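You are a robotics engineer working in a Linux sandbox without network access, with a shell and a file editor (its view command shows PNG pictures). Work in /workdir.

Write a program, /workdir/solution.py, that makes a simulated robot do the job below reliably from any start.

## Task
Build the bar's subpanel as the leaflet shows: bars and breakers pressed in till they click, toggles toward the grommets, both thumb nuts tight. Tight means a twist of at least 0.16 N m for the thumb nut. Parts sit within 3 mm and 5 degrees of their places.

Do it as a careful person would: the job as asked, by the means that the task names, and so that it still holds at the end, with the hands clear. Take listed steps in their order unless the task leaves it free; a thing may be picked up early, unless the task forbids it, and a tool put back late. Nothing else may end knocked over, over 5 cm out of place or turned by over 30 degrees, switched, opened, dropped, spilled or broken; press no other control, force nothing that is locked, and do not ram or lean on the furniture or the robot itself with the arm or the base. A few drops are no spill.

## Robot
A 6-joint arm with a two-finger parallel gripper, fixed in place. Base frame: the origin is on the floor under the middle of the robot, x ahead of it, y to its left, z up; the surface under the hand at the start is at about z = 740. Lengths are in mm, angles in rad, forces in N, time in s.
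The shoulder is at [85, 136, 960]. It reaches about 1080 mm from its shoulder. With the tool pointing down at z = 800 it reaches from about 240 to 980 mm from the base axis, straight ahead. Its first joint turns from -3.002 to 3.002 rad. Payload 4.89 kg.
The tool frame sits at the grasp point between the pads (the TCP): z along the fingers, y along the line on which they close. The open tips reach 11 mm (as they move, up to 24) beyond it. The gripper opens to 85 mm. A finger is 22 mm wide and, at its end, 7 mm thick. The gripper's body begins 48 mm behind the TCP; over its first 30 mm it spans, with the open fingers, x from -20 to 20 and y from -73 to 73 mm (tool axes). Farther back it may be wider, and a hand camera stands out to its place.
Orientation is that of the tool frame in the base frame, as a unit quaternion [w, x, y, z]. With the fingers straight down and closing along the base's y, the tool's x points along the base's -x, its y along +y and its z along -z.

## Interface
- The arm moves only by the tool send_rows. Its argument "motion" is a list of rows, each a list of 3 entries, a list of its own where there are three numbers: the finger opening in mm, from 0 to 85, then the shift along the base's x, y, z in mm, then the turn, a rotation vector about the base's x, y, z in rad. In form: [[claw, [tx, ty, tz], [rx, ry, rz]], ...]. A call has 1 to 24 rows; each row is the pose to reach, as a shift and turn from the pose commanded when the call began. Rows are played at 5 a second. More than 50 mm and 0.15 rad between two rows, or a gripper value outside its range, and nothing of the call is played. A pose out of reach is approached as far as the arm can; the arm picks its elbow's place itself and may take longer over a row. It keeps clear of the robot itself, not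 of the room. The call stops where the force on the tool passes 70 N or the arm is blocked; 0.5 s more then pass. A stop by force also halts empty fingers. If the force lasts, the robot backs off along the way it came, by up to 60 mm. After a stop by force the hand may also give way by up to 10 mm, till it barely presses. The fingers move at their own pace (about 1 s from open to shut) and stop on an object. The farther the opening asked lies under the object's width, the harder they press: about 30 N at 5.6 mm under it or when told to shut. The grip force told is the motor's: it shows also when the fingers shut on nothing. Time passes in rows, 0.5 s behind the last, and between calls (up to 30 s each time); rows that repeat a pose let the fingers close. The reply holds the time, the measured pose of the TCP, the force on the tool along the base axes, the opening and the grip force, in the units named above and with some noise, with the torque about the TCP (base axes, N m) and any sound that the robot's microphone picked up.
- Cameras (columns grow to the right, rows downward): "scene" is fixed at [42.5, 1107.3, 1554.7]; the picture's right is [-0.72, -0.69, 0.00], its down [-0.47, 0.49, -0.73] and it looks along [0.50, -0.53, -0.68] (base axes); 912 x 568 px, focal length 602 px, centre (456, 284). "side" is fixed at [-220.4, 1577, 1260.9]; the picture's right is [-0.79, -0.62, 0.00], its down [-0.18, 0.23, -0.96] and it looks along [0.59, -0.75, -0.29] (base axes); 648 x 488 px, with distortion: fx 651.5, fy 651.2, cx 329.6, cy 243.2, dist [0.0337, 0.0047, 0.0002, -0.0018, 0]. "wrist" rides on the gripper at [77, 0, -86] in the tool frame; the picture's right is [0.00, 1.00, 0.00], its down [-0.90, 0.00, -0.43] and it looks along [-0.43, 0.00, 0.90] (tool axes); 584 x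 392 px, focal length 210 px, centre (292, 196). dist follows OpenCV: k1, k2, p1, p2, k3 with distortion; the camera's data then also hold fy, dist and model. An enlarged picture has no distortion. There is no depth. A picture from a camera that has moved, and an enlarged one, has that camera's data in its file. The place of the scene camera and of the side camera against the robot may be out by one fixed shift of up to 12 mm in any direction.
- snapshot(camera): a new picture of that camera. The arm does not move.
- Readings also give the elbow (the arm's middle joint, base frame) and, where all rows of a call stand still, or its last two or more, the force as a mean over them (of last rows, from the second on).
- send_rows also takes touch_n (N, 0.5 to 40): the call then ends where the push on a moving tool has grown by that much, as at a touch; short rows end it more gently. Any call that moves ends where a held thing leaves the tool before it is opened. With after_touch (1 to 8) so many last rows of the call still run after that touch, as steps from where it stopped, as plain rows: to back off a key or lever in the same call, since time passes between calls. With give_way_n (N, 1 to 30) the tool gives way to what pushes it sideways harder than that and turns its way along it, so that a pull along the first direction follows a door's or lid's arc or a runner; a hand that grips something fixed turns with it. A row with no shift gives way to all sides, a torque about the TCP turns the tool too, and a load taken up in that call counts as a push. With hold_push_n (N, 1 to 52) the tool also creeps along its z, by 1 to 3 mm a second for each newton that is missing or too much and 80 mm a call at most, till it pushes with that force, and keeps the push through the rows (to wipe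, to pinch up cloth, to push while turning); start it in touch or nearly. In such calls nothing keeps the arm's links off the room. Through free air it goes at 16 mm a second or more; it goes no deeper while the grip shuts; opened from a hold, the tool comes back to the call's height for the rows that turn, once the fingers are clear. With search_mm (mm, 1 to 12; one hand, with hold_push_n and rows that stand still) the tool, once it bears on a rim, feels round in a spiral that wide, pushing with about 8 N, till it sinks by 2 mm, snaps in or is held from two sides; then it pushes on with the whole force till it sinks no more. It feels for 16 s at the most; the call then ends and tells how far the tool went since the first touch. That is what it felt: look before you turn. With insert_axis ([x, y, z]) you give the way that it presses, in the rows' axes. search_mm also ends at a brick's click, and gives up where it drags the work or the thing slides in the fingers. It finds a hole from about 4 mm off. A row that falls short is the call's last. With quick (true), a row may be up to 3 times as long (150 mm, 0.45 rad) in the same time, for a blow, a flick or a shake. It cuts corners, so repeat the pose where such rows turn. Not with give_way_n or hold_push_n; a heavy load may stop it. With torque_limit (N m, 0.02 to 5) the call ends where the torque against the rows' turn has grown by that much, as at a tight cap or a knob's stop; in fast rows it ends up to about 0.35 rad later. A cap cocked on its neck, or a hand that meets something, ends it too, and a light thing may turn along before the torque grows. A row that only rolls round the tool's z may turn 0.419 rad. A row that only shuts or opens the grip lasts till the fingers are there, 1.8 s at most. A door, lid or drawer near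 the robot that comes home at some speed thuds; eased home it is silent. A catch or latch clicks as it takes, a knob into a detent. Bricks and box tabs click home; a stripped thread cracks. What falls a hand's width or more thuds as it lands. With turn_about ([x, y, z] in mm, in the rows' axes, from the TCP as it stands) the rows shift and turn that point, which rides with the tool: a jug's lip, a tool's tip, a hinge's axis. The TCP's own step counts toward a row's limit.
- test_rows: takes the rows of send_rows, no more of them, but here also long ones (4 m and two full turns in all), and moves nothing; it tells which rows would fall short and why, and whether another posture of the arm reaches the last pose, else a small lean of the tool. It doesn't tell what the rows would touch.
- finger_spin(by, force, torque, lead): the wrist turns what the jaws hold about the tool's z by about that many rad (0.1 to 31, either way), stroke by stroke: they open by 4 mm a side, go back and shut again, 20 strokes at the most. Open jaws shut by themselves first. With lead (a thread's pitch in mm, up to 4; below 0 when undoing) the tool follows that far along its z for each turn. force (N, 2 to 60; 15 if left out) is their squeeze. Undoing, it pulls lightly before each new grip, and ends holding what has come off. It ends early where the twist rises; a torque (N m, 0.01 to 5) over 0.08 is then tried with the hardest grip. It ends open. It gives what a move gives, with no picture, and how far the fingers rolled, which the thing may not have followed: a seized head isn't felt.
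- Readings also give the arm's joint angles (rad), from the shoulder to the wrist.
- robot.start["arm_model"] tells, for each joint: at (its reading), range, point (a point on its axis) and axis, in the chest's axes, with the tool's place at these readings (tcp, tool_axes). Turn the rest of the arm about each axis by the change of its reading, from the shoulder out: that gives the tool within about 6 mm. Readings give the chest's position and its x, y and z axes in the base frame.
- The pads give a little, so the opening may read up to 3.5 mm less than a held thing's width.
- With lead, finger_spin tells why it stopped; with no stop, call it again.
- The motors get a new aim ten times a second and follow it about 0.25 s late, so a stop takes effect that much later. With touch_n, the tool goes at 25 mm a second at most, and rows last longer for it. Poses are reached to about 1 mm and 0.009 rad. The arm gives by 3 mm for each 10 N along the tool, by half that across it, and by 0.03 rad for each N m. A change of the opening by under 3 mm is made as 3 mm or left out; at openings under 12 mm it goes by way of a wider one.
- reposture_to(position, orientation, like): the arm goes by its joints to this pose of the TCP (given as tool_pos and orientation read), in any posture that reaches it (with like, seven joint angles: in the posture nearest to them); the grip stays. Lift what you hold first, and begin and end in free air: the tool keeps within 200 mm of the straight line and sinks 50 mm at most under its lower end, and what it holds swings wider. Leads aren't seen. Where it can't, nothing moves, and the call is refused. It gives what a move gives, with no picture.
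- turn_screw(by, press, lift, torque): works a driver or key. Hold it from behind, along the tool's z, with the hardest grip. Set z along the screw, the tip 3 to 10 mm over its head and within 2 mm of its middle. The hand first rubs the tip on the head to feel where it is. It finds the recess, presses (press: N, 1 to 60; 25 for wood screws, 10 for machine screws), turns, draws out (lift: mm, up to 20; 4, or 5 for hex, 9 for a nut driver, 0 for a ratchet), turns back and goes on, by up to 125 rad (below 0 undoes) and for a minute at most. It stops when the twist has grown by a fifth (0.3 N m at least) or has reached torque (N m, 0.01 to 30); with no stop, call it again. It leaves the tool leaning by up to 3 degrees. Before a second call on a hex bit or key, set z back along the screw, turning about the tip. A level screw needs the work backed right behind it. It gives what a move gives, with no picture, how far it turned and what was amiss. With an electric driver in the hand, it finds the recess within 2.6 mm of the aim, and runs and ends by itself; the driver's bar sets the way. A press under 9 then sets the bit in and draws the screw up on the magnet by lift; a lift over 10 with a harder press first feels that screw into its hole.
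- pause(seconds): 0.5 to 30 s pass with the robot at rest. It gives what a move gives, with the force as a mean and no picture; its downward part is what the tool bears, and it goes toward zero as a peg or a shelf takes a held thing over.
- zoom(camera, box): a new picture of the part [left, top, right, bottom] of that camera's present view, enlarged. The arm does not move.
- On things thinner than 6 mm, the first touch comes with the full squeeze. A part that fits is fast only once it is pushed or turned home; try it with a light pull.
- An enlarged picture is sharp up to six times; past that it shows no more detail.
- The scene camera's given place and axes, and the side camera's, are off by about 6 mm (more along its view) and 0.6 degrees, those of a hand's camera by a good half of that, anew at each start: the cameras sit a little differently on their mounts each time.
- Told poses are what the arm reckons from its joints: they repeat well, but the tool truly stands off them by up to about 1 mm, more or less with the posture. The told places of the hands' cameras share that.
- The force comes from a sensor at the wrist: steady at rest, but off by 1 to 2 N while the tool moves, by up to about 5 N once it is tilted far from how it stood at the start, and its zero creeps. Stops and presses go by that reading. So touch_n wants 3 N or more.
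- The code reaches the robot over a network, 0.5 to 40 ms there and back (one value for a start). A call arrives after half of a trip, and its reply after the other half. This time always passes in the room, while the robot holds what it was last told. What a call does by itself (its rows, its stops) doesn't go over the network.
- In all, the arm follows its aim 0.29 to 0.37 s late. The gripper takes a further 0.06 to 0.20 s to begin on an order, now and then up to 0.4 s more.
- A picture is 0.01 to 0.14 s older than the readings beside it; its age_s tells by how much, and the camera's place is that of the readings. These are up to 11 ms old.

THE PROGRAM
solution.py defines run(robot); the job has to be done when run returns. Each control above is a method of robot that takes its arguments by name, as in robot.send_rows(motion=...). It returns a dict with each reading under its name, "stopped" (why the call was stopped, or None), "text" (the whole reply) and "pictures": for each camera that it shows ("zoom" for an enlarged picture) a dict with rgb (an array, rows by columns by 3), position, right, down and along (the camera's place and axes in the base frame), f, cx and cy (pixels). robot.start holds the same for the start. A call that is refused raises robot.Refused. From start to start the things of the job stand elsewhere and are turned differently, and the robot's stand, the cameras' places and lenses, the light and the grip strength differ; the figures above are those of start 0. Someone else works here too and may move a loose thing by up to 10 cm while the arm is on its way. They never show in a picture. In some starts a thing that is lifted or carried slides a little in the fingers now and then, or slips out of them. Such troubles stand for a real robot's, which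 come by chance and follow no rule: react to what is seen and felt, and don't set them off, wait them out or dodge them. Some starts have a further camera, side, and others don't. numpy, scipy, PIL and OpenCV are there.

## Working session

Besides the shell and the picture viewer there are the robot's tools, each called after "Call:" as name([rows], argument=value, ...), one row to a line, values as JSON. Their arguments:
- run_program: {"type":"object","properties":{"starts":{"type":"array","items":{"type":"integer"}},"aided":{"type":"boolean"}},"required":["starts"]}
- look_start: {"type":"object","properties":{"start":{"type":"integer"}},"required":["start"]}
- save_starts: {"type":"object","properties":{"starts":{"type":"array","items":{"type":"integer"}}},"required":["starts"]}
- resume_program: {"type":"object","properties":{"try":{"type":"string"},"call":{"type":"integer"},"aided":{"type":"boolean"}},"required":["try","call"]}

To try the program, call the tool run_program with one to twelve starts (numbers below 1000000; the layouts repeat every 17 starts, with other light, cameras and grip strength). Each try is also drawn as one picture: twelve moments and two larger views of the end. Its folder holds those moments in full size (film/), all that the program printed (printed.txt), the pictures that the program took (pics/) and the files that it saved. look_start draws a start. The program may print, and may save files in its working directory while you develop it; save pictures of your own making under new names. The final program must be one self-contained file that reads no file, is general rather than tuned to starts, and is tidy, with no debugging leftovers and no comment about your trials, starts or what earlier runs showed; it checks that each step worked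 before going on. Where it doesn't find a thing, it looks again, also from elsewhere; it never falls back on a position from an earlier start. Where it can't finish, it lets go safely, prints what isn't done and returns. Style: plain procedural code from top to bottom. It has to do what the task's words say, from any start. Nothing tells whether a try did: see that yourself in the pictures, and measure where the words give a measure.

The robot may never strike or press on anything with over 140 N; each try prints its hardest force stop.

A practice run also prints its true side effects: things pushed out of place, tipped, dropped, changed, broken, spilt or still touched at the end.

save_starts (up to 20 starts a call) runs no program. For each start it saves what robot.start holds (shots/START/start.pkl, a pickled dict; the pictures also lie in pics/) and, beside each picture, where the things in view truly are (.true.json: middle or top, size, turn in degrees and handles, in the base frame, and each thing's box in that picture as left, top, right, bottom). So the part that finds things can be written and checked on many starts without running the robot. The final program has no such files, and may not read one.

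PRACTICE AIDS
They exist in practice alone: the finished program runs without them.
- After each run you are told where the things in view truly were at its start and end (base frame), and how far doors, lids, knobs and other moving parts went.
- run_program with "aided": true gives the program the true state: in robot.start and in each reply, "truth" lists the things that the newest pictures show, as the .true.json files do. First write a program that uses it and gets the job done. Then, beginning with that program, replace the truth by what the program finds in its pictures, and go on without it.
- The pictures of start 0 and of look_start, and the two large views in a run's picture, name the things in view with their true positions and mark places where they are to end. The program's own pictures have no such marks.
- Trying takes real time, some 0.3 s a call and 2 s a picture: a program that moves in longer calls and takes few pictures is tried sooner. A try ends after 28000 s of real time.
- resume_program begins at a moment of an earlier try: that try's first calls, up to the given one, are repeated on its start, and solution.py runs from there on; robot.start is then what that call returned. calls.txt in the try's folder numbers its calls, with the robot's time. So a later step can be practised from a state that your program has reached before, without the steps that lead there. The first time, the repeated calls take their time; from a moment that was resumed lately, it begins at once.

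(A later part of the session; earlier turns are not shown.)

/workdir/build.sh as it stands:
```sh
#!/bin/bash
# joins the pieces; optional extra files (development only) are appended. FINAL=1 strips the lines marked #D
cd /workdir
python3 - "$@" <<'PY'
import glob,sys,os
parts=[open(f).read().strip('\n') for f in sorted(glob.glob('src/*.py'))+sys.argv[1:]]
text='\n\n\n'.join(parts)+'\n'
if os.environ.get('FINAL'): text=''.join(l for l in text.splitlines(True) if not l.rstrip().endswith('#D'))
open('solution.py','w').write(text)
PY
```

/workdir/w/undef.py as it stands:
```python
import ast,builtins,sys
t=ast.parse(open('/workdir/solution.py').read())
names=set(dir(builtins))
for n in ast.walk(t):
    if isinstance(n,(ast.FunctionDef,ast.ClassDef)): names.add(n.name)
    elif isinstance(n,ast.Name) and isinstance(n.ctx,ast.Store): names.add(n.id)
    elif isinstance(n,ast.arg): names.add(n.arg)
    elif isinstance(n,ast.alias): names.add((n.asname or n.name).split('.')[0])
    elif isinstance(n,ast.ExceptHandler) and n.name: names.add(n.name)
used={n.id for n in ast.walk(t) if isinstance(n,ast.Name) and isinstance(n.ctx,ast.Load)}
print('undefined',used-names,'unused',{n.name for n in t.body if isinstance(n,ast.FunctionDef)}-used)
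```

```bash
cd /workdir && FINAL=1 ./build.sh && (cd w && python3 undef.py) ; grep -nE "say\(|shot\(|#D|trace\(|save_state|open\(|pickle|truth" solution.py; awk 'length>120' solution.py | wc -l; wc solution.py; python3 -m py_compile solution.py; sed -n 1,420p solution.py
```

```text
undefined set() unused set()
0
  2397  15326 117755 solution.py
"""Builds the bar's subpanel: bars, breakers, grommets, cover and thumb nuts, in the leaflet's order.

Every thing is a small model of blocks and rods that is fitted to the hand camera's pictures.
Parts that lie on their side are first stood up on a free spot of the bench. Each part is then
taken from above, measured in the hand, put in its place and checked there.
Lengths are in mm, forces in N; a pose is a 4 x 4 matrix in the robot's base frame.
"""
from types import SimpleNamespace

import cv2
import numpy as np
from scipy import ndimage
from scipy.spatial.transform import Rotation

S = SimpleNamespace()
UP = np.array([0.0, 0.0, 1.0])


class Trouble(Exception):
    """A step did not work out as planned."""


# ---------------------------------------------------------------- frames


def rot(axis, degrees):
    return Rotation.from_euler(axis, degrees, degrees=True).as_matrix()


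def frame(R=None, p=(0, 0, 0)):
    T = np.eye(4)
    if R is not None:
        T[:3, :3] = R
    T[:3, 3] = p
    return T


def inv(T):
    return frame(T[:3, :3].T, -T[:3, :3].T @ T[:3, 3])


def apply(T, points):
    return np.asarray(points, float) @ T[:3, :3].T + T[:3, 3]


def shifted(T, by):
    return frame(T[:3, :3], T[:3, 3] + by)


def nudged(T, step):
    """T moved in its own axes by a shift and a rotation vector."""
    return T @ frame(Rotation.from_rotvec(step[3:]).as_matrix(), step[:3])


def turn_of(R):
    return Rotation.from_matrix(R[:3, :3]).as_rotvec()


def angle_between(A, B):
    return np.degrees(np.linalg.norm(turn_of(A[:3, :3].T @ B[:3, :3])))


def unit(v):
    return v / (np.linalg.norm(v, axis=-1, keepdims=True) + 1e-12)


def heading(v):
    return np.degrees(np.arctan2(v[1], v[0]))


# ---------------------------------------------------------------- the things of the job

NOTHING, BLACK, GREY, RED, BLUE, YELLOW, WHITE, ORANGE, BRASS, METAL, COPPER, DIM = range(12)
BRIGHTNESS = np.array([0.85, 0.2, 0.6, 0.5, 0.45, 0.75, 0.95, 0.5, 0.8, 0.9, 0.75, 0.35])


def block(x, y, z, paint):
    """A row of centre, half sizes, round axis (-1 for none) and paint. A single number spans -n to n."""
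    spans = np.array([(-s, s) if np.isscalar(s) else s for s in (x, y, z)], float)
    return [*spans.mean(1), *np.abs(spans[:, 1] - spans[:, 0]) / 2, -1, paint]


def rod(centre, radius, half_length, axis, paint):
    return [*centre, *np.where(np.arange(3) == axis, half_length, radius), axis, paint]


def enclosure_solids():
    """x runs to the right and y to the back, seen from the wall with the grommet notches."""
    solids = [block(115, (77.1, 80), (0, 55), GREY), block(113, 78, (0, 3), DIM),
              block(37.7, (-80, -77.1), (0, 55), GREY), block(115, (-80, -77.1), (0, 29), GREY),
              block(91.5, 38, (0, 10.7), BLACK), block(88.2, (9.8, 30.2), (0, 11.6), COPPER)]
    for s in (-1, 1):
        solids += [block((s * 112.1, s * 115), 80, (0, 55), GREY),
                   block((s * 62.4, s * 115), (-80, -77.1), (0, 55), GREY),
                   block((s * 95.2, s * 113), 8.9, (0, 54.8), GREY),
                   block((s * 115, s * 137), 10, (0, 3), GREY),
                   block((s * 20.2, s * 79.9), (52.6, 67.6), (0, 33.1), BLACK),
                   block(91.5, (s * 38, s * 40.5), (0, 18), BLACK),
                   rod((s * 102, 0, 60), 3, 9.6, 2, METAL)]
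        solids += [rod((s * 50 + k * 19, 60.1, 32), 2, 10.4, 2, BLACK) for k in (-1, 1)]
    return solids + [block((k * 25.4 - 1, k * 25.4 + 1), (13.1, 26.9), (0, 22.9), COPPER) for k in range(-3, 4)]


def breaker_solids(half, toggle, cap):
    """The toggle is toward -y, the slot for the stab under +y."""
    return [block(half, 35.85, (0, 42.3), BLACK), block(half - 0.1, 21.7, (41, 58.2), cap),
            block(toggle, (-16.7, -9.3), (57, 68.2), BLACK),
            rod((0, -28, 7.6), 2.2, half + 0.1, 0, METAL), rod((0, 28, 33.7), 2.2, half + 0.1, 0, METAL)]


def bar_solids():
    return ([block(26.8, 6.6, (0, 14.2), METAL)]
            + [rod((k * 9, 0, 6.5), 2.1, 6.65, 1, BLACK) for k in (-1, 0, 1)]
            + [rod((k * 9, 0, 13), 3.4, 3.6, 2, METAL) for k in (-1, 0, 1)]
            + [block((k * 9 - 0.5, k * 9 + 0.5), 3, (15, 16.65), BLACK) for k in (-1, 0, 1)]
            + [rod((k * 19, 0, 7.1), 2.5, 7.15, 2, BLACK) for k in (-1, 1)])


def grommet_solids():
    return [block(15.6, (2.3, 7.9), (0, 29), ORANGE), block(15.6, (-7.9, -2.3), (0, 29), ORANGE),
            block(11.2, 2.4, (3.4, 29), ORANGE), rod((0, 0, 15.3), 8, 7.95, 1, BLACK)]


def nut_solids():
    return [rod((0, 0, 11), 8.9, 11, 2, BRASS), rod((0, 0, 27.5), 12, 5.5, 2, BRASS),
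            rod((0, 0, 16.5), 3.2, 16.55, 2, BLACK)]


def cover_solids():
    solids = []
    for s in (-1, 1):
        solids += [block(21.2, (s * 50.6, s * 57.4), (2, 20.5), BLACK),
                   block(114.8, (s * 23.2, s * 79.9), (0, 3), GREY),
                   block((s * 89.7, s * 114.8), 23.2, (0, 3), GREY), rod((s * 102, 0, 1.5), 3.8, 1.55, 2, BLACK)]
    return solids


def resting(solids, R):
    """The pose in which the solids, turned by R, rest on the level z = 0 with their middle over the origin."""
    solids = np.array(solids, float)
    down = np.abs(R[2]) * solids[:, 3:6]
    drop = down.sum(1)
    for m in np.flatnonzero(solids[:, 6] >= 0):
        along = down[m, int(solids[m, 6])]
        drop[m] = along + np.sqrt(max(0, (down[m] ** 2).sum() - along ** 2))
    middle = R @ ((solids[:, :3] - solids[:, 3:6]).min(0) + (solids[:, :3] + solids[:, 3:6]).max(0)) / 2
    return frame(R, [-middle[0], -middle[1], -(solids[:, :3] @ R[2] - drop).min()])


def grip(axis, x, y, z, floor=None, fits=False, liking=0):
    """Two opposite faces of a block, across the axis. The pads stay above floor; fits marks a grip for the assembly."""
    shape = np.array(block(x, y, z, NOTHING))
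    return dict(axis=axis, centre=shape[:3], half=shape[3:6], width=2 * shape[3 + axis], floor=floor, fits=fits,
                liking=liking)


def kind_of(solids, mark, usual, unusual=(), grips=(), alike=1, **assembly):
    """A kind of thing: its solids, the ways in which it can rest, its grips and the number of turns that look alike.

    The mark gives it away: a paint (NOTHING for dark dots), the paint around it, its height and its width.
    For the assembly: at hover above its place it is above all its neighbours, at entry it is still free, and
    below seat it has found its way in. It is pushed in the grip with push; the finger tips may press on its spot.
    """
    solids = np.array(solids, float)
    low, high = (solids[:, :3] - solids[:, 3:6]).min(0), (solids[:, :3] + solids[:, 3:6]).max(0)
    return dict(solids=solids, mark=mark, middle=(low + high) / 2, radius=np.linalg.norm(high - low) / 2,
                usual=[resting(solids, R) for R in usual], unusual=[resting(solids, R) for R in unusual],
                grips=grips, alike=alike, looks={}, grasps={}, **assembly)


def breaker_kind(half, toggle, cap):
    return kind_of(breaker_solids(half, toggle, cap), (BLACK, WHITE, 45, 35) if cap == WHITE else (cap, BLACK, 25, 18),
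                   [rot("y", 90), rot("y", -90), np.eye(3)], [rot("x", 90), rot("x", -90)],
                   [grip(1, half, 21.7, (42.3, 58.2), 43.3, True), grip(1, half, 35.85, (0, 42.3), liking=0.2),
                    grip(2, half, (-2, 20), (0, 58.2)), grip(0, half, 30, (10, 55))],
                   hover=78, entry=16, seat=4, push=34, spot=(0, 8, 58.2), clicks=True)


KINDS = {
    "enclosure": kind_of(enclosure_solids(), None, [np.eye(3)]),
    "red breaker": breaker_kind(12, 5.5, RED),
    "blue breaker": breaker_kind(12, 5.5, BLUE),
    "yellow breaker": breaker_kind(12, 5.5, YELLOW),
    "grommet": kind_of(grommet_solids(), (ORANGE, ORANGE, 20, 14), [np.eye(3), rot("x", 90)],
                       [rot("y", 90), rot("x", 180)],
                       [grip(1, 12, 7.9, (9, 29), 9, True), grip(0, 15.6, 7.9, (0, 29)), grip(2, 12, 7.9, (0, 29)),
                        grip(1, 15.6, 7.9, (0, 29))],
                       alike=2, hover=45, entry=34, seat=3, push=8, spot=(0, 0, 29), clicks=False),
    "cover": kind_of(cover_solids(), (YELLOW, GREY, 15, 14), [np.eye(3)], [],
                     [grip(axis, 21.2, (s * 50.6, s * 57.4), (3, 20.5), 4.5, True, axis) for axis in (1, 0)
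                      for s in (-1, 1)],
                     alike=2, hover=40, entry=28, seat=3, push=2, spot=None, clicks=False),
    "main breaker": breaker_kind(24.8, 19, WHITE),
    "thumb nut": kind_of(nut_solids(), (BRASS, BRASS, 15, 16), [rot("x", 82.2), np.eye(3)], [rot("x", 180)],
                         [grip(0, 12, 1, (22, 33), 23.5, True), grip(0, 12, 1, (22, 33)),
                          grip(0, 8.9, 1, (2, 20), liking=-0.3), grip(2, 8, 8, (0, 33), liking=-0.3)],
                         alike=12, hover=35, entry=17, seat=9.3, push=2, spot=None, clicks=False),
    "bar": kind_of(bar_solids(), (NOTHING, METAL, 13, 24), [rot("x", 90), np.eye(3)], [rot("x", 180), rot("y", 90)],
                   [grip(0, 26.8, 6.6, (0, 14.2), 2, True), grip(0, 26.8, 6.6, (0, 14.2)), grip(1, 12, 6.6, (0, 14.2)),
                    grip(2, 12, 6.6, (0, 16.6))],
                   alike=2, hover=42, entry=14, seat=5, push=10, spot=(0, 0, 16.6), clicks=True),
}
KINDS["cover"]["usual"].insert(0, shifted(KINDS["cover"]["usual"][0], 12 * UP))  # on its wooden rest

# The leaflet's steps: each part with its place in the enclosure. The silver bar goes left, the brass one right.
STEPS = [
    ("bar", (-50, 60.1, 33.1)), ("bar", (50, 60.1, 33.1)),
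    ("main breaker", (-63.5, 0, 11.6)),
    ("red breaker", (-25.4, 0, 11.6)), ("blue breaker", (0, 0, 11.6)), ("yellow breaker", (25.4, 0, 11.6)),
    ("blue breaker", (50.8, 0, 11.6)), ("red breaker", (76.2, 0, 11.6)),
    ("grommet", (-50, -78.55, 26.2)), ("grommet", (50, -78.55, 26.2)),
    ("cover", (0, 0, 55)),
    ("thumb nut", (-102, 0, 58)), ("thumb nut", (102, 0, 58)),
]


# ---------------------------------------------------------------- fitting shapes to pictures


def cast(solids, eye, rays):
    """The first hit of each ray: its distance, the solid's number (-1 for none) and the normal."""
    origin = eye - solids[:, :3]
    half, round_axis = solids[:, 3:6], solids[:, 6].astype(int)
    rays = np.where(np.abs(rays) < 1e-9, 1e-9, rays)
    mid, span = -origin / rays[:, None], half / np.abs(rays[:, None])
    near, far = mid - span, mid + span
    for m in np.flatnonzero(round_axis >= 0):
        cross = [k for k in range(3) if k != round_axis[m]]
        o, d = origin[m, cross], rays[:, cross]
        a, b = (d * d).sum(1), d @ o
        disc = b * b - a * (o @ o - half[m, cross[0]] ** 2)
        root = np.sqrt(np.maximum(disc, 0))
        near[:, m, cross] = np.where(disc > 0, (-b - root) / a, 1e9)[:, None]
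        far[:, m, cross] = ((-b + root) / a)[:, None]
    enter = near.max(2)
    enter[(enter > far.min(2)) | (enter < 0)] = 1e9
    which = enter.argmin(1)
    rows = np.arange(len(rays))
    depth, face = enter[rows, which], near[rows, which].argmax(1)
    normal = np.zeros_like(rays)
    normal[rows, face] = -np.sign(rays[rows, face])
    curved = (round_axis[which] >= 0) & (face != round_axis[which]) & (depth < 1e9)
    radial = origin[which[curved]] + rays[curved] * depth[curved, None]
    radial[np.arange(len(radial)), round_axis[which[curved]]] = 0
    normal[curved] = unit(radial)
    return depth, np.where(depth < 1e9, which, -1), normal


def outline(solids, eye, step):
    """Points along the solids' edges and round sides, with their directions and solids."""
    points, tangents, owners = [], [], []
    axes = np.eye(3)
    for m, solid in enumerate(solids):
        centre, half, round_axis = solid[:3], solid[3:6], int(solid[6])
        local = eye - centre
        for k in range(3) if round_axis < 0 else [round_axis]:
            i, j = (k + 1) % 3, (k + 2) % 3
            if round_axis < 0:
                offsets = [a * half[i] * axes[i] + b * half[j] * axes[j] for a in (-1, 1) for b in (-1, 1)
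                           if a * local[i] > half[i] or b * local[j] > half[j]]
            else:
                toward = np.arctan2(local[j], local[i])
                spread = np.arccos(min(1, half[i] / (np.hypot(local[i], local[j]) + 1e-9)))
                offsets = [half[i] * (np.cos(a) * axes[i] + np.sin(a) * axes[j])
                           for a in (toward - spread, toward + spread)]
                a = np.linspace(0, 2 * np.pi, max(8, int(6.3 * half[i] / step)), endpoint=False)[:, None] + 0.2
                ring = half[i] * (np.cos(a) * axes[i] + np.sin(a) * axes[j])
                for end in (-1, 1) if half[k] > 0.3 else (np.sign(local[k]),):
                    points.append(centre + end * half[k] * axes[k] + ring)
                    tangents.append(np.cos(a) * axes[j] - np.sin(a) * axes[i])
                    owners += [m] * len(a)
            if half[k] < 2.1:
                continue
            count = max(1, int(2 * (half[k] - 1) / step))
            run = ((np.arange(count) + 0.5) / count * 2 - 1)[:, None] * (half[k] - 1) * axes[k]
            for offset in offsets:
                points.append(centre + offset + run)
                tangents.append(np.tile(axes[k], (count, 1)))
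                owners += [m] * count
    return np.vstack(points), np.vstack(tangents), np.array(owners)


def seen_edges(solids, eye, up, step):
    """The edge points that show from eye, with the step in brightness expected across each."""
    points, tangents, owners = outline(solids, eye, step)
    reach = np.linalg.norm(points - eye, axis=1)
    across = unit(np.cross(points - eye, tangents))
    sides = [cast(solids, eye, unit(points + s * 0.35 * across - eye)) for s in (-1, 1)]
    (d0, m0, n0), (d1, m1, n1) = sides
    paint = [np.where(m < 0, NOTHING, solids[m, 7]).astype(int) for m in (m0, m1)]
    differs = (paint[0] != paint[1]) | ((n0 * n1).sum(1) < 0.7) | (np.abs(d0 - d1) > 4)
    in_front = np.minimum(d0, d1) > reach - np.where(solids[owners, 6] < 0, 2.5, 4)
    keep = differs & in_front & ((m0 == owners) | (m1 == owners))
    shade = [BRIGHTNESS[p] * np.where(p == NOTHING, 1, 0.6 + 0.4 * (n @ up)) for p, n in zip(paint, (n0, n1))]
    return points[keep], tangents[keep], owners[keep], (shade[1] - shade[0])[keep], (np.maximum(d0, d1) > 1e8)[keep]


def project(view, points):
    local = apply(inv(view["pose"]), points)
    return local[..., :2] / np.maximum(local[..., 2:], 1e-3) * view["f"] + view["centre"]


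def sample(image, pixels):
    flat = pixels.reshape(-1, pixels.shape[-2], 2).astype(np.float32)
    values = cv2.remap(image, flat, None, cv2.INTER_LINEAR, borderMode=cv2.BORDER_REPLICATE)
    return values.reshape(pixels.shape[:-1] + image.shape[2:])


def in_picture(view, pixels, margin=3):
    height, width = view["tone"].shape[:2]
    return ((pixels > margin) & (pixels < [width - 1 - margin, height - 1 - margin])).all(-1)


def match_edges(view, points, tangents, contrast, window):
    """Looks across each edge point, window mm to either side, for the picture's edge.

    Gives the edge's pixel, its normal, its strength, the pixels per mm there, and whether all is burnt out to white.
    """
    pixels = project(view, points)
    along = unit(project(view, points + 0.5 * tangents) - pixels)
    normal = np.stack([-along[:, 1], along[:, 0]], 1)
    scale = view["f"] / np.maximum(apply(inv(view["pose"]), points)[:, 2], 1)
    count = int(np.clip(2 * window * np.median(scale), 4, 90))
    steps = np.arange(-count - 2, count + 3) * 0.5
    line = pixels[:, None] + steps[:, None] * normal[:, None]
    profile = sum(sample(view["tone"], line + s * along[:, None]) for s in (-1.5, 0, 1.5)) / 3
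    slope = profile[:, 2:] - profile[:, :-2]
    grey = slope.mean(2)
    strength = np.sqrt(grey ** 2 + 2 * ((slope - grey[..., None]) ** 2).mean(2))
    against = (np.abs(contrast) > 0.15)[:, None] & (grey * contrast[:, None] < 0)
    strength = strength * np.where(against, 0.3, 1)
    inner = strength[:, 1:-1]
    peaks = np.where((inner >= strength[:, :-2]) & (inner >= strength[:, 2:]), inner, 0)
    best = (np.sqrt(peaks) * np.exp(-0.6 * (steps[2:-2] / steps[-3]) ** 2)).argmax(1)
    rows = np.arange(len(points))
    a, b, c = (strength[rows, best + k] for k in range(3))
    offset = steps[2:-2][best] + 0.25 * np.clip((a - c) / np.minimum(a - 2 * b + c, -1e-6), -1, 1)
    burnt = profile.min((1, 2)) > 0.98
    return pixels + offset[:, None] * normal, normal, peaks[rows, best] * in_picture(view, pixels), scale, burnt


# ---------------------------------------------------------------- room taken by things and by the hand

NO_BOXES = np.zeros((0, 15))
CAMERA = (77, 0, -86)


def boxes_of(solids, T):
    """Rows of centre, half sizes and the nine entries of the axes, for solids at pose T."""
    solids = np.asarray(solids, float)
    return np.hstack([apply(T, solids[:, :3]), solids[:, 3:6], np.tile(T[:3, :3].ravel(), (len(solids), 1))])


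def tip_reach(gap):
    """How far the finger tips stand beyond the TCP at this opening."""
    return np.sqrt(57.5 ** 2 - (gap / 2 - 5.7) ** 2) - 33.3


def hand_boxes(gap):
    """The gripper in tool axes; the first two boxes are the pads."""
    tip, inner = tip_reach(gap), gap / 2
    boxes = [boxes_of([block(11, (s * inner, s * (inner + 7.5)), (tip - 37.5, tip), BLACK) for s in (-1, 1)], frame())]
    swing = np.arctan2(tip + 33.3, inner - 5.7) - np.radians(57.4)
    crank = np.array([30.6 + 31.8 * np.cos(swing), -83.5 + 31.8 * np.sin(swing)])
    joint, heel = np.array([inner + 7.5, tip - 44.5]), np.array([inner + 25.5, tip - 51])
    links = [((13.2, -77.5), joint, 19.5, 5), (crank, heel, 13.5, 6), ((30.6, -83.5), crank, 9, 7),
             (joint, heel, 9, 6), (joint + (4, 0), (inner + 7.5, tip - 19), 7.5, 3.5)]
    for s in (-1, 1):
        for a, b, width, thick in links:
            a, b = np.array([0, s * a[0], a[1]]), np.array([0, s * b[0], b[1]])
            T = frame(rot("x", heading((b - a)[1:])), (a + b) / 2)
            boxes.append(boxes_of([block(width, np.linalg.norm(b - a) / 2 + thick, thick, BLACK)], T))
    body = [block(20, 22, (-80, -48), BLACK), block(31, 38, (-110, -66), BLACK),
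            block((-60, -30), 19, (-120, -72), BLACK), block((30, 80), 10, (-124, -100), BLACK)]
    boxes.append(boxes_of(body, frame()))
    boxes.append(boxes_of([block(21, 21, (-26, -1), BLACK)], frame(rot("y", -25.5), CAMERA)))
    return np.vstack(boxes)


def placed(boxes, poses):
    """The boxes carried along to each of the poses."""
    R = poses[..., None, :3, :3]
    centres = (R @ boxes[:, :3, None])[..., 0] + poses[..., None, :3, 3]
    axes = (R @ boxes[:, 6:].reshape(-1, 3, 3)).reshape(centres.shape[:-1] + (9,))
    return np.concatenate([centres, np.broadcast_to(boxes[:, 3:6], centres.shape), axes], -1)


def in_box_axes(points, boxes):
    axes = boxes[:, 6:].reshape(-1, 3, 3)
    local = points @ axes.transpose(1, 0, 2).reshape(3, -1)
    return local.reshape(points.shape[:-1] + (len(boxes), 3)) - np.einsum("mi,mij->mj", boxes[:, :3], axes)


def point_gaps(points, boxes):
    """Distance from each point to each box, below zero inside it."""
    outside = np.abs(in_box_axes(points, boxes)) - boxes[:, 3:6]
    return np.sqrt((np.maximum(outside, 0) ** 2).sum(-1)) + np.minimum(outside.max(-1), 0)


def room_around(points, boxes):
    """Distance from each point to the nearest box."""
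    return np.concatenate([point_gaps(some, boxes).min(1) for some in np.array_split(points, 1 + len(points) // 1000)])


def box_gaps(first, second):
    """The widest gap that any separating plane leaves between the boxes of each pair."""
    A, B = (b[:, 6:].reshape(-1, 3, 3).transpose(0, 2, 1) for b in (first, second))
    crossed = np.cross(A[:, :, None], B[:, None]).reshape(-1, 9, 3)
    axes = unit(np.concatenate([A, B, np.where((np.abs(crossed) < 1e-3).all(-1, keepdims=True), A[:, :1], crossed)], 1))
    spread = sum(np.abs(axes @ M.transpose(0, 2, 1)) @ b[:, 3:6, None] for M, b in ((A, first), (B, second)))
    return (np.abs(axes @ (second[:, :3] - first[:, :3])[:, :, None]) - spread).max((1, 2))


def hidden(view, points, boxes):
    """Whether one of the boxes, or the hand, is between the camera and each point."""
    boxes = np.vstack([boxes, view["hand"]])
    eye = in_box_axes(view["pose"][:3, 3], boxes)
    rays = in_box_axes(points, boxes) - eye
    rays = np.where(np.abs(rays) < 1e-9, 1e-9, rays)
    mid, span = -eye / rays, boxes[:, 3:6] / np.abs(rays)
```

```bash
cd /workdir && sed -n 420,900p solution.py
```

```text
    mid, span = -eye / rays, boxes[:, 3:6] / np.abs(rays)
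    enter = (mid - span).max(-1)
    return ((enter < (mid + span).min(-1)) & (enter > 0) & (enter < 0.995)).any(-1)


def grown(boxes, by):
    return np.hstack([boxes[:, :3], boxes[:, 3:6] + by, boxes[:, 6:]])


def least_gaps(poses, shapes, boxes, limit):
    """At each pose, the least distance (up to limit) from the shapes that it carries to the boxes."""
    if len(poses) > 60:
        return np.concatenate([least_gaps(some, shapes, boxes, limit)
                               for some in np.array_split(poses, 1 + len(poses) // 60)])
    moved = placed(shapes, poses)
    span = np.linalg.norm(shapes[:, 3:6], axis=1)
    reach = (np.linalg.norm(shapes[:, :3], axis=1) + span).max() + limit
    boxes = boxes[(point_gaps(poses[:, :3, 3], boxes) < reach).any(0)]
    least = np.full(len(poses), float(limit))
    k, m, n = np.nonzero(point_gaps(moved[..., :3], boxes) - span[:, None] < limit)
    if len(k):
        np.minimum.at(least, k, box_gaps(moved[k, m], boxes[n]))
    return least


def lowest(boxes):
    return boxes[..., 2] - (np.abs(boxes[..., 12:]) * boxes[..., 3:6]).sum(-1)


def middle_of(thing):
    return apply(thing["pose"], KINDS[thing["kind"]]["middle"])


def thing_boxes(things):
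    return np.vstack([NO_BOXES] + [boxes_of(KINDS[t["kind"]]["solids"], t["pose"])
                                   for t in things if t["pose"] is not None])


# ---------------------------------------------------------------- exact poses from edges


def edge_terms(view, kind, T, window, blockers):
    """The kind's visible edge points at pose T, each with the picture's edge next to it; glare counts little."""
    eye = apply(inv(T), view["pose"][:3, 3])
    points, tangents, _, contrast, _ = seen_edges(kind["solids"], eye, T[2, :3], np.clip(kind["radius"] / 22, 1.2, 5))
    world = apply(T, points)
    keep = in_picture(view, project(view, world))
    keep[keep] = ~hidden(view, world[keep], blockers)
    if keep.sum() < 6:
        return None
    *found, burnt = match_edges(view, world[keep], tangents[keep] @ T[:3, :3].T, contrast[keep], window)
    telling = ~burnt | (np.arange(len(burnt)) % 4 == 0)
    return (*(column[telling] for column in (points[keep], *found)), keep.mean())


def edge_errors(view, T, terms):
    points, pixels, normal, _, scale, _ = terms
    return ((project(view, apply(T, points)) - pixels) * normal).sum(1) / scale


def edge_weights(terms, errors, window):
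    return np.minimum(terms[3] / 0.04, 1) / (1 + (errors / (0.3 * window)) ** 2) ** 2


def fit(views, name, T, windows, freedom, blockers=NO_BOXES, axes=np.eye(3)):
    """Moves the pose T till the kind's edges lie on those in the views.

    freedom tells how far T may be out along (mm) and about (degrees) the given axes.
    Gives the pose, the share of the visible edges that were found, and the share that is visible.
    """
    kind = KINDS[name]
    pivot = frame(axes, apply(T, kind["middle"]))
    in_pivot = inv(pivot) @ T
    prior = np.diag(1 / (np.array(freedom, float) * np.repeat([1, np.pi / 180], 3) + 1e-6) ** 2)
    state, quality, visible = np.zeros(6), 0.0, 0.0
    for window in windows:
        T = nudged(pivot, state) @ in_pivot
        seen = [(v, terms) for v in views for terms in [edge_terms(v, kind, T, window, blockers)] if terms]
        if not seen:
            return T, 0.0, 0.0
        trials = [nudged(pivot, state + d) @ in_pivot for d in np.vstack([np.zeros(6), 1e-4 * np.eye(6)])]
        errors, *moved = [np.concatenate([edge_errors(v, P, terms) for v, terms in seen]) for P in trials]
        J = (np.array(moved) - errors).T / 1e-4
        terms = [np.concatenate([t[k] for _, t in seen]) for k in range(5)]
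        step = np.zeros(6)
        for _ in range(6):
            weights = edge_weights(terms, errors + J @ step, window) / max(0.7, window) ** 2
            step = -np.linalg.solve(J.T @ (J * weights[:, None]) + prior, J.T @ (weights * errors) + prior @ state)
        state = state + step
        near = np.abs(errors + J @ step) < 0.45 + 0.5 / terms[4]
        quality, visible = np.mean(near * np.minimum(terms[3] / 0.03, 1)), max(t[5] for _, t in seen)
    return nudged(pivot, state) @ in_pivot, quality, visible


# ---------------------------------------------------------------- finding things in pictures


def ramp(values, zero, one):
    return np.clip((values - zero) / (one - zero), 0, 1)


def paint_maps(view):
    """For each paint, how well each pixel suits it (0 to 255); the bright bench top serves as white."""
    if "paints" not in view:
        rgb = cv2.GaussianBlur(view["rgb"].astype(np.float32), (0, 0), 0.7)
        small = rgb[::4, ::4].reshape(-1, 3)
        pale = small[small.min(1) >= np.percentile(small.min(1), 85)]
        hue, saturation, value = cv2.split(cv2.cvtColor(rgb / np.median(pale, 0).astype(np.float32), cv2.COLOR_RGB2HSV))
        vivid = ramp(saturation, 0.3, 0.5) * ramp(value * saturation, 0.08, 0.16)

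        def tint(centre, width):
            return vivid * ramp(np.abs((hue - centre + 180) % 360 - 180), width + 8, width)

        maps = np.zeros((12,) + hue.shape, np.float32)
        maps[BLACK] = (1 - vivid) * ramp(value, 0.58, 0.38)
        maps[DIM] = (1 - vivid) * ramp(value, 0.8, 0.6)
        maps[GREY] = np.maximum((1 - vivid) * ramp(value, 0.15, 0.35) * ramp(value, 1.0, 0.85),
                                0.7 * ramp(rgb.min(2), 225, 245))
        maps[WHITE] = (1 - vivid) * ramp(value, 0.4, 0.7)
        maps[METAL] = np.maximum((1 - vivid) * ramp(value, 0.25, 0.45), tint(47, 12))
        maps[RED], maps[ORANGE], maps[YELLOW] = tint(356, 9), tint(21, 9), tint(50, 9)
        maps[BLUE] = tint(218, 12) * ramp(saturation, 0.45, 0.6)
        maps[BRASS] = np.maximum(tint(47, 12), 0.5 * ramp(value, 1.02, 1.12))
        maps[COPPER] = np.maximum(tint(28, 20), ramp(value, 0.9, 1.05))
        view["paints"] = (255 * maps).astype(np.uint8)
    return view["paints"]


def painted(view, paint, pixels):
    return sample(paint_maps(view)[paint], pixels) * in_picture(view, pixels) / np.float32(255)


def feature_maps(view, shrink):
    """The paint maps and six maps of edges by direction, at 1 / shrink of the picture's size."""
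    if shrink not in view:
        def reduced(image):
            return cv2.resize(image, None, fx=1 / shrink, fy=1 / shrink, interpolation=cv2.INTER_AREA)

        tone = reduced(view["tone"])
        gx, gy = (cv2.Sobel(tone, cv2.CV_32F, k, 1 - k, scale=0.25) for k in (1, 0))
        edges = []
        for a in np.radians(np.arange(0, 180, 30)):
            across = np.abs(gx * np.cos(a) + gy * np.sin(a)).max(2)
            along = np.abs(gy * np.cos(a) - gx * np.sin(a)).max(2)
            edge = np.maximum(across - along, 0).astype(np.float32)
            edges.append(cv2.GaussianBlur(255 * edge / (edge + 0.05), (0, 0), 0.7).astype(np.uint8))
        view[shrink] = np.stack([reduced(m) for m in paint_maps(view)] + edges)
    return view[shrink]


def appearance(kind, eye):
    """Sample points on the kind as seen from about eye: points, tangents, paints (0 on edges),
    groups (the paint, or 12 for points around it that should not have it) and each group's share in the score."""
    offset = eye - kind["middle"]
    key = (*np.round(unit(offset) * 5).astype(int), int(round(2 * np.log2(np.linalg.norm(offset)))))
    if key not in kind["looks"]:
        solids, radius = kind["solids"], kind["radius"]
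        toward = unit(np.array(key[:3]) + [0.011, 0.007, 0.003])
        eye = kind["middle"] + toward * 2 ** (key[3] / 2)
        edges, tangents, owners, _, outer = seen_edges(solids, eye, toward, radius / 7)
        edges, tangents, owners, outer = (a[::1 + len(edges) // 130] for a in (edges, tangents, owners, outer))
        across = unit(np.cross(toward, [0.6, 0.8, 0]))
        grid = np.stack(np.meshgrid(*[np.linspace(-radius, radius, 36)] * 2), -1).reshape(-1, 2)
        rays = unit(kind["middle"] + grid @ [across, np.cross(toward, across)] - eye)
        depth, which, _ = cast(solids, eye, rays)
        paints = np.where(which < 0, NOTHING, solids[which, 7]).astype(int)
        groups = [(edges, tangents, np.zeros(len(edges), int), np.zeros(len(edges), int))]
        for paint in np.unique(paints[paints > 0]):
            chosen = np.flatnonzero(paints == paint)
            chosen = chosen[np.linspace(0, len(chosen) - 1, min(len(chosen), 24)).astype(int)]
            groups.append((eye + rays[chosen] * depth[chosen, None], rays[chosen], paints[chosen], paints[chosen]))
        shares = np.sqrt(np.bincount(paints, minlength=12))
        shares[0] = 0
        shares = 0.5 * shares / shares.sum()
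        shares[0] = 0.5
        outer &= ~np.isin(solids[owners, 7], (WHITE, METAL, GREY))
        side = unit(np.cross(edges - eye, tangents))[outer]
        inward = cast(solids, eye, unit(edges[outer] + 0.5 * side - eye))[1] >= 0
        around = edges[outer] + np.where(inward, -1, 1)[:, None] * side * (1.5 + radius / 15)
        groups.append((around, side, solids[owners[outer], 7].astype(int), np.full(len(around), 12)))
        kind["looks"][key] = [np.concatenate(column) for column in zip(*groups)] + [shares]
    return kind["looks"][key]


def likeness(view, name, poses, shifts, step, blockers=NO_BOXES, alone=True):
    """How well the kind suits the picture at each pose, moved by each of the shifts (about step apart).

    A thing that stands alone should not have its own paints around it.
    """
    kind = KINDS[name]
    middle = apply(poses[0], kind["middle"])
    scale = view["f"] / max(30, apply(inv(view["pose"]), middle)[2])
    shrink = float(np.clip(2 ** (np.round(2 * np.log2(scale * step * 0.6)) / 2), 1, 16))
    maps = feature_maps(view, shrink)
    height, width = maps.shape[1:]
    slide = np.rint((project(view, middle + shifts) - project(view, middle)) / shrink).astype(np.int32)
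    scores = np.zeros((len(poses), len(shifts)))
    for k, T in enumerate(poses):
        points, tangents, paints, groups, shares = appearance(kind, apply(inv(T), view["pose"][:3, 3]))
        world = apply(T, points)
        pixels = project(view, world)
        along = project(view, world + tangents @ T[:3, :3].T) - pixels
        layer = np.where(paints > 0, paints,
                         12 + np.rint(np.arctan2(along[:, 0], -along[:, 1]) / np.pi * 6).astype(int) % 6)
        shown = in_picture(view, pixels, 0)
        if len(blockers):
            shown &= ~hidden(view, world, blockers)
        at = np.rint((pixels[shown] + 0.5) / shrink - 0.5).astype(np.int32)
        u, v = (np.clip(at[:, None, i] + slide[:, i], 0, size - 1) for i, size in enumerate((width, height)))
        member = (groups[shown] == np.arange(13)[:, None]).astype(np.float32)
        unseen = 0.1 * np.bincount(groups, minlength=13)[:, None] + 0.01
        sums = member @ maps[layer[shown, None], v, u] / 255
        means = (sums + 0.15 * unseen) / (member.sum(1, keepdims=True) + unseen)
        scores[k] = np.exp(shares @ np.log(means[:12] + 0.03)) * (1 - 0.5 * alone * means[12])
    return scores


def on_level(view, pixels, z):
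    rays = np.concatenate([(pixels - view["centre"]) / view["f"], np.ones(pixels.shape[:-1] + (1,))], -1)
    rays = rays @ view["pose"][:3, :3].T
    return view["pose"][:3, 3] + rays * (z - view["pose"][2, 3]) / np.minimum(rays[..., 2:], -0.05)


def square(reach, step):
    line = np.arange(-round(reach / step), round(reach / step) + 1) * step
    return np.stack(np.meshgrid(line, line, [0.0]), -1).reshape(-1, 3)


def search(views, name, spot, reach, rests, step=None, blockers=NO_BOXES):
    """Tries the kind in each rest and at each turn within reach of a spot; gives (score, pose), best first."""
    kind = KINDS[name]
    step = step or np.clip(kind["radius"] / 13, 2, 9)
    shifts = square(reach, step)
    count = int(np.clip(np.pi * kind["radius"] / step, 18, 72))
    found = []
    for rest in rests:
        turns = np.arange(0, 360 / (kind["alike"] if abs(rest[2, 2]) > 0.99 else 1), 360 / count)
        poses = [frame(rot("z", a), spot) @ rest for a in turns]
        scores = np.mean([likeness(v, name, poses, shifts, step, blockers) for v in views], 0)
        best = scores.max(1)
        peaks = np.flatnonzero((best >= np.roll(best, 1)) & (best >= np.roll(best, -1)))
        found += [(best[k], shifted(poses[k], shifts[scores[k].argmax()])) for k in peaks[np.argsort(-best[peaks])][:2]]
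    return sorted(found, key=lambda f: -f[0])


def likely_spots(view, name, ground, blockers):
    """The places on a grid of bench points where the picture shows the paints that give the kind away."""
    kind = KINDS[name]
    inner, outer, height, width = kind["mark"]
    step = np.linalg.norm(ground[0, 1] - ground[0, 0])
    pixels = project(view, ground + height * UP)
    if inner == NOTHING:
        tone = sample(view["tone"], pixels).mean(2)
        ring = [ndimage.shift(tone, 4 / step * np.array([np.cos(a), np.sin(a)]), order=1, mode="nearest")
                for a in np.radians(np.arange(0, 360, 45))]
        core = ramp(np.min(ring, 0) - tone, 0.02, 0.15) * 8 * in_picture(view, pixels)
    else:
        core = painted(view, inner, pixels)
    around, power = (2.4 * kind["radius"], 1) if outer == WHITE else (1.2 * kind["radius"], 2)
    score = ndimage.uniform_filter(core, int(width / step) | 1)
    score *= ndimage.uniform_filter(painted(view, outer, pixels), int(around / step) | 1) ** power + 0.01
    score = ndimage.gaussian_filter(score, 0.2 * width / step)
    peaks = (score == ndimage.maximum_filter(score, int(min(kind["radius"], 40) / step) | 1)) & (score > 0.005)
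    peaks[peaks] = ~hidden(view, ground[peaks] + height * UP, blockers)
    return list(zip(score[peaks], ground[peaks]))


def polish(views, name, T, step, blockers):
    """The best pose on a finer grid of shifts and turns around T."""
    kind = KINDS[name]
    middle, shifts = apply(T, kind["middle"]), square(3 * step, step)
    turns = np.arange(-3, 4) * np.degrees(1.3 * step / kind["radius"])
    poses = [frame(rot("z", a), middle) @ shifted(T, -middle) for a in turns]
    scores = np.mean([likeness(v, name, poses, shifts, step, blockers) for v in views], 0)
    k, m = np.unravel_index(scores.argmax(), scores.shape)
    return shifted(poses[k], shifts[m])


def refine(views, name, T, blockers=NO_BOXES, height=1.5, tilt=0.5):
    """From a rough resting pose to an exact one; gives the pose and how well it suits the views (0 to 1)."""
    step = np.clip(KINDS[name]["radius"] / 30, 1, 2.5)
    T = polish(views, name, T, step, blockers)
    tilt = max(tilt, 4 * (name == "thumb nut"))
    T, edges, visible = fit(views, name, T, [2.5 * step, 1.5 * step, 1.2], (5, 5, height, tilt, tilt, 8), blockers)
    if name == "thumb nut" and abs(T[2, 2]) < 0.97:
        level = unit(np.cross(UP, T[:3, 2]))
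        T = frame(np.column_stack([level, np.cross(T[:3, 2], level), T[:3, 2]]), T[:3, 3])
    colours = np.mean([likeness(v, name, [T], np.zeros((1, 3)), step, blockers) for v in views])
    return T, np.sqrt(edges * colours) * min(1, visible / 0.5)


# ---------------------------------------------------------------- the arm


def measure_arm(start):
    """Takes the lengths of the links and the joints' ranges from the robot's own model."""
    model = start["arm_model"]
    used = [0, 1, 3, 4, 5, 6]
    points = np.array(model["point"])[used] + start["chest position"]
    axes = unit(np.array(model["axis"])[used])

    def apart(a, b, axis):
        return np.linalg.norm(np.cross(b - a, axis))

    S.base = np.array([*points[0, :2], points[1, 2]])
    S.upper_arm, S.forearm = apart(points[1], points[2], axes[1]), apart(points[2], points[3], axes[1])
    S.wrist_side = (points[4] - points[0]) @ axes[1]
    S.wrist_offset = apart(points[4], points[5], axes[5])
    S.hand_length = (np.add(model["tcp"], start["chest position"]) - points[4]) @ axes[5]
    S.limits = np.array(model["range"])[used] + [0.1, -0.1]
    S.limits[2, 0] = 0.12
    S.limits[4] = [0.45, 2.42]  # folded further, the hand comes too near the forearm


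def wrist_axes(position, z):
    """For a TCP and a tool's z: the wrist's middle, the shoulder's axis and the middle wrist joint's axis."""
    wrist = position - S.hand_length * z
    out = wrist - S.base
    aside = np.arcsin(np.minimum(1, S.wrist_side / np.hypot(out[..., 0], out[..., 1])))
    turn = np.arctan2(out[..., 1], out[..., 0]) - aside
    shoulder = np.stack([-np.sin(turn), np.cos(turn), 0 * turn], -1)
    return wrist, shoulder, unit(np.cross(z, shoulder))


def solve_arm(poses):
    """The joint angles at these poses, by how far each is out of reach (mm), and points along the arm."""
    z = poses[..., :3, 2]
    wrist, shoulder, link = wrist_axes(poses[..., :3, 3], z)
    ahead = np.cross(shoulder, UP)
    knuckle = wrist - S.wrist_offset * link
    out, rise = ((knuckle - S.base) * ahead).sum(-1), knuckle[..., 2] - S.base[2]
    a, b = S.upper_arm, S.forearm
    bend = np.arccos(np.clip((out ** 2 + rise ** 2 - a * a - b * b) / (2 * a * b), -1, 1))
    lift = np.arctan2(out, rise) - np.arctan2(b * np.sin(bend), a + b * np.cos(bend))
    pitch = np.arctan2(-link[..., 2], (link * ahead).sum(-1))
    roll = np.arctan2((poses[..., :3, 1] * link).sum(-1), -(poses[..., :3, 0] * link).sum(-1))
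    joints = np.stack([np.arctan2(ahead[..., 1], ahead[..., 0]), lift, bend, lift + bend - pitch,
                       np.arccos(np.clip((z * shoulder).sum(-1), -1, 1)), roll], -1)
    longest = np.sqrt(a * a + b * b + 2 * a * b * np.cos(S.limits[2, 0] + 0.01))
    beyond = out - np.sqrt(np.maximum(longest ** 2 - rise ** 2, 0))
    elbow = S.base + a * (np.sin(lift)[..., None] * ahead + np.cos(lift)[..., None] * UP)
    side = S.wrist_side * shoulder
    chain = [(poses[..., :3, 3] - 140 * z, wrist - 25 * z, 5), (wrist, knuckle - 20 * link, 4),
             (knuckle, knuckle - 1.15 * side, 5), (knuckle - side, elbow, 11), (elbow + side, S.base + side, 8)]
    spheres = [p + (q - p) * t for p, q, count in chain for t in np.linspace(0, 1, count)]
    return joints, beyond, np.stack(spheres, -2)


def reachable(poses, spare=0.0):
    joints, beyond, spheres = solve_arm(poses)
    out = np.linalg.norm(spheres[..., :15, :2] - S.base[:2], axis=-1)
    off_base = (out[..., :5] > 280).all(-1) & ((out > 295) | (spheres[..., :15, 2] > S.base[2])).all(-1)
    return ((joints >= S.limits[:, 0]) & (joints <= S.limits[:, 1])).all(-1) & (beyond <= -spare + 0.5) & off_base


def tool_poses(positions, z, rolls):
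    """Tool poses from TCPs, directions of the fingers and angles of the last joint."""
    link = wrist_axes(positions, z)[2]
    x = -link * np.cos(rolls)[..., None] - np.cross(z, link) * np.sin(rolls)[..., None]
    poses = np.tile(np.eye(4), rolls.shape + (1, 1))
    poses[..., :3, :] = np.stack([x, np.cross(z, x), z, positions], -1)
    return poses


def pulled_in(poses):
    """The poses, each drawn toward the shoulder as far as the arm needs to reach it."""
    poses = np.array(poses)
    joints, beyond, _ = solve_arm(poses)
    poses[..., 0, 3] -= np.maximum(beyond, 0) * np.cos(joints[..., 0])
    poses[..., 1, 3] -= np.maximum(beyond, 0) * np.sin(joints[..., 0])
    return poses


def line(A, B, count):
    """count poses from A (left out) straight to B."""
    t = np.arange(1, count + 1)[:, None] / count
    poses = np.tile(np.eye(4), (count, 1, 1))
    poses[:, :3, :3] = Rotation.from_rotvec(t * turn_of(B[:3, :3] @ A[:3, :3].T)).as_matrix() @ A[:3, :3]
    poses[:, :3, 3] = A[:3, 3] + t * (B[:3, 3] - A[:3, 3])
    return poses


def rows_needed(A, B, step):
    return int(max(1, np.ceil(np.linalg.norm(B[:3, 3] - A[:3, 3]) / step), np.ceil(angle_between(A, B) / 7)))


def swing(A, B, step, droop):
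    """Poses from A (left out) to B round the robot's base, with the last joint kept in its range.

    With droop the fingers point more nearly down on the way.
    """
    ends = np.array([A, B])
    out = ends[:, :3, 3] - S.base
    polar = np.column_stack([np.hypot(out[:, 0], out[:, 1]), np.arctan2(out[:, 1], out[:, 0]), ends[:, 2, 3],
                             solve_arm(ends)[0][:, 5], ends[:, :3, 2]])
    t = np.linspace(0, 1, 121)
    mixed = polar[0] + t[:, None] * (polar[1] - polar[0])
    radius, angle, height = mixed[:, :3].T
    positions = np.column_stack([S.base[0] + radius * np.cos(angle), S.base[1] + radius * np.sin(angle), height])
    poses = tool_poses(positions, unit(mixed[:, 4:] - np.outer(4 * droop * t * (1 - t), UP)), mixed[:, 3])
    turns = Rotation.from_matrix(poses[1:, :3, :3] @ poses[:-1, :3, :3].transpose(0, 2, 1)).magnitude()
    effort = np.maximum(np.linalg.norm(np.diff(positions, axis=0), axis=1) / step, turns / 0.115) + 1e-6
    effort = np.concatenate([[0], np.cumsum(effort)])
    chosen = np.searchsorted(effort, np.linspace(0, effort[-1], int(np.ceil(effort[-1])) + 1)[1:])
    return poses[np.minimum(chosen, 120)]


def note(reply):
    """Takes in the readings of a reply."""
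    w, x, y, z = reply["orientation"]
    S.tool = frame(Rotation.from_quat([x, y, z, w]).as_matrix(), reply["tool_pos"])
    S.reply = reply
    heard = str(reply.get("heard"))
    S.snaps, S.pops = S.snaps + heard.count("snap"), S.pops + heard.count("pop")
    return reply


def clicked():
    """Whether a part has clicked home in this step, and every one that popped out meanwhile has too."""
    return S.snaps > S.pops


def holds():
    return abs(S.reply["finger_gap"] - S.held["width"] + 1) < 3.5 and S.reply["finger_force"] > 5


def send(poses, gap=None, **options):
    """One call of rows through these poses; the rows count from where the tool now stands."""
    S.gap = S.gap if gap is None else float(np.clip(gap, 0, 85))
    rows = [[S.gap, (T[:3, 3] - S.tool[:3, 3]).tolist(), turn_of(T[:3, :3] @ S.tool[:3, :3].T).tolist()] for T in poses]
    reply = note(S.robot.send_rows(motion=rows, **options))
    if S.held is not None and ("left the tool" in str(reply["stopped"]) or not holds()):
        raise Trouble("the " + S.held["kind"] + " slipped out of the fingers")
    return reply


def distance_between(A, B):
    return np.linalg.norm(A[:3, 3] - B[:3, 3]) + 3 * angle_between(A, B)


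def follow(poses, gap=None, turn_back=True):
    """Goes through the poses in free air and comes to rest at the last; where the arm declines, it backs out."""
    poses = list(poses) + [poses[-1]]
    passed = [S.tool]
    while poses:
        rows = []
        while poses and len(rows) < 22:
            last = rows[-1] if rows else S.tool
            rows.append(line(last, poses[0], rows_needed(last, poses[0], 48))[0])
            if np.allclose(rows[-1], poses[0], atol=1e-6):
                poses.pop(0)
        reply = send(rows, gap)
        passed += rows
        if reply["stopped"]:
            raise Trouble("a move was stopped: " + str(reply["stopped"]))
        if np.linalg.norm(S.tool[:3, 3] - rows[-1][:3, 3]) > 25 or angle_between(S.tool, rows[-1]) > 8:
            if turn_back:
                reached = np.argmin([distance_between(T, S.tool) for T in passed])
                follow(passed[:reached + 1][::-1][:6], turn_back=False)
            raise Trouble("the arm did not get where it was sent")


def settle(T, within=0.3):
    """Takes out what is left between the tool and the pose T."""
    for _ in range(3):
        if np.linalg.norm(S.tool[:3, 3] - T[:3, 3]) < within and angle_between(S.tool, T) < within:
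            return
        follow([T])


def slide(T, step=25, gap=None):
    follow(line(S.tool, T, rows_needed(S.tool, T, step)), gap)


# ---------------------------------------------------------------- getting about without touching anything

DOWN = np.diag([-1.0, 1.0, -1.0])
ARM_RADII = np.repeat([50, 58, 68, 72, 78], [5, 4, 5, 11, 8])  # from the hand to the shoulder, with room to spare


def others(*without):
```

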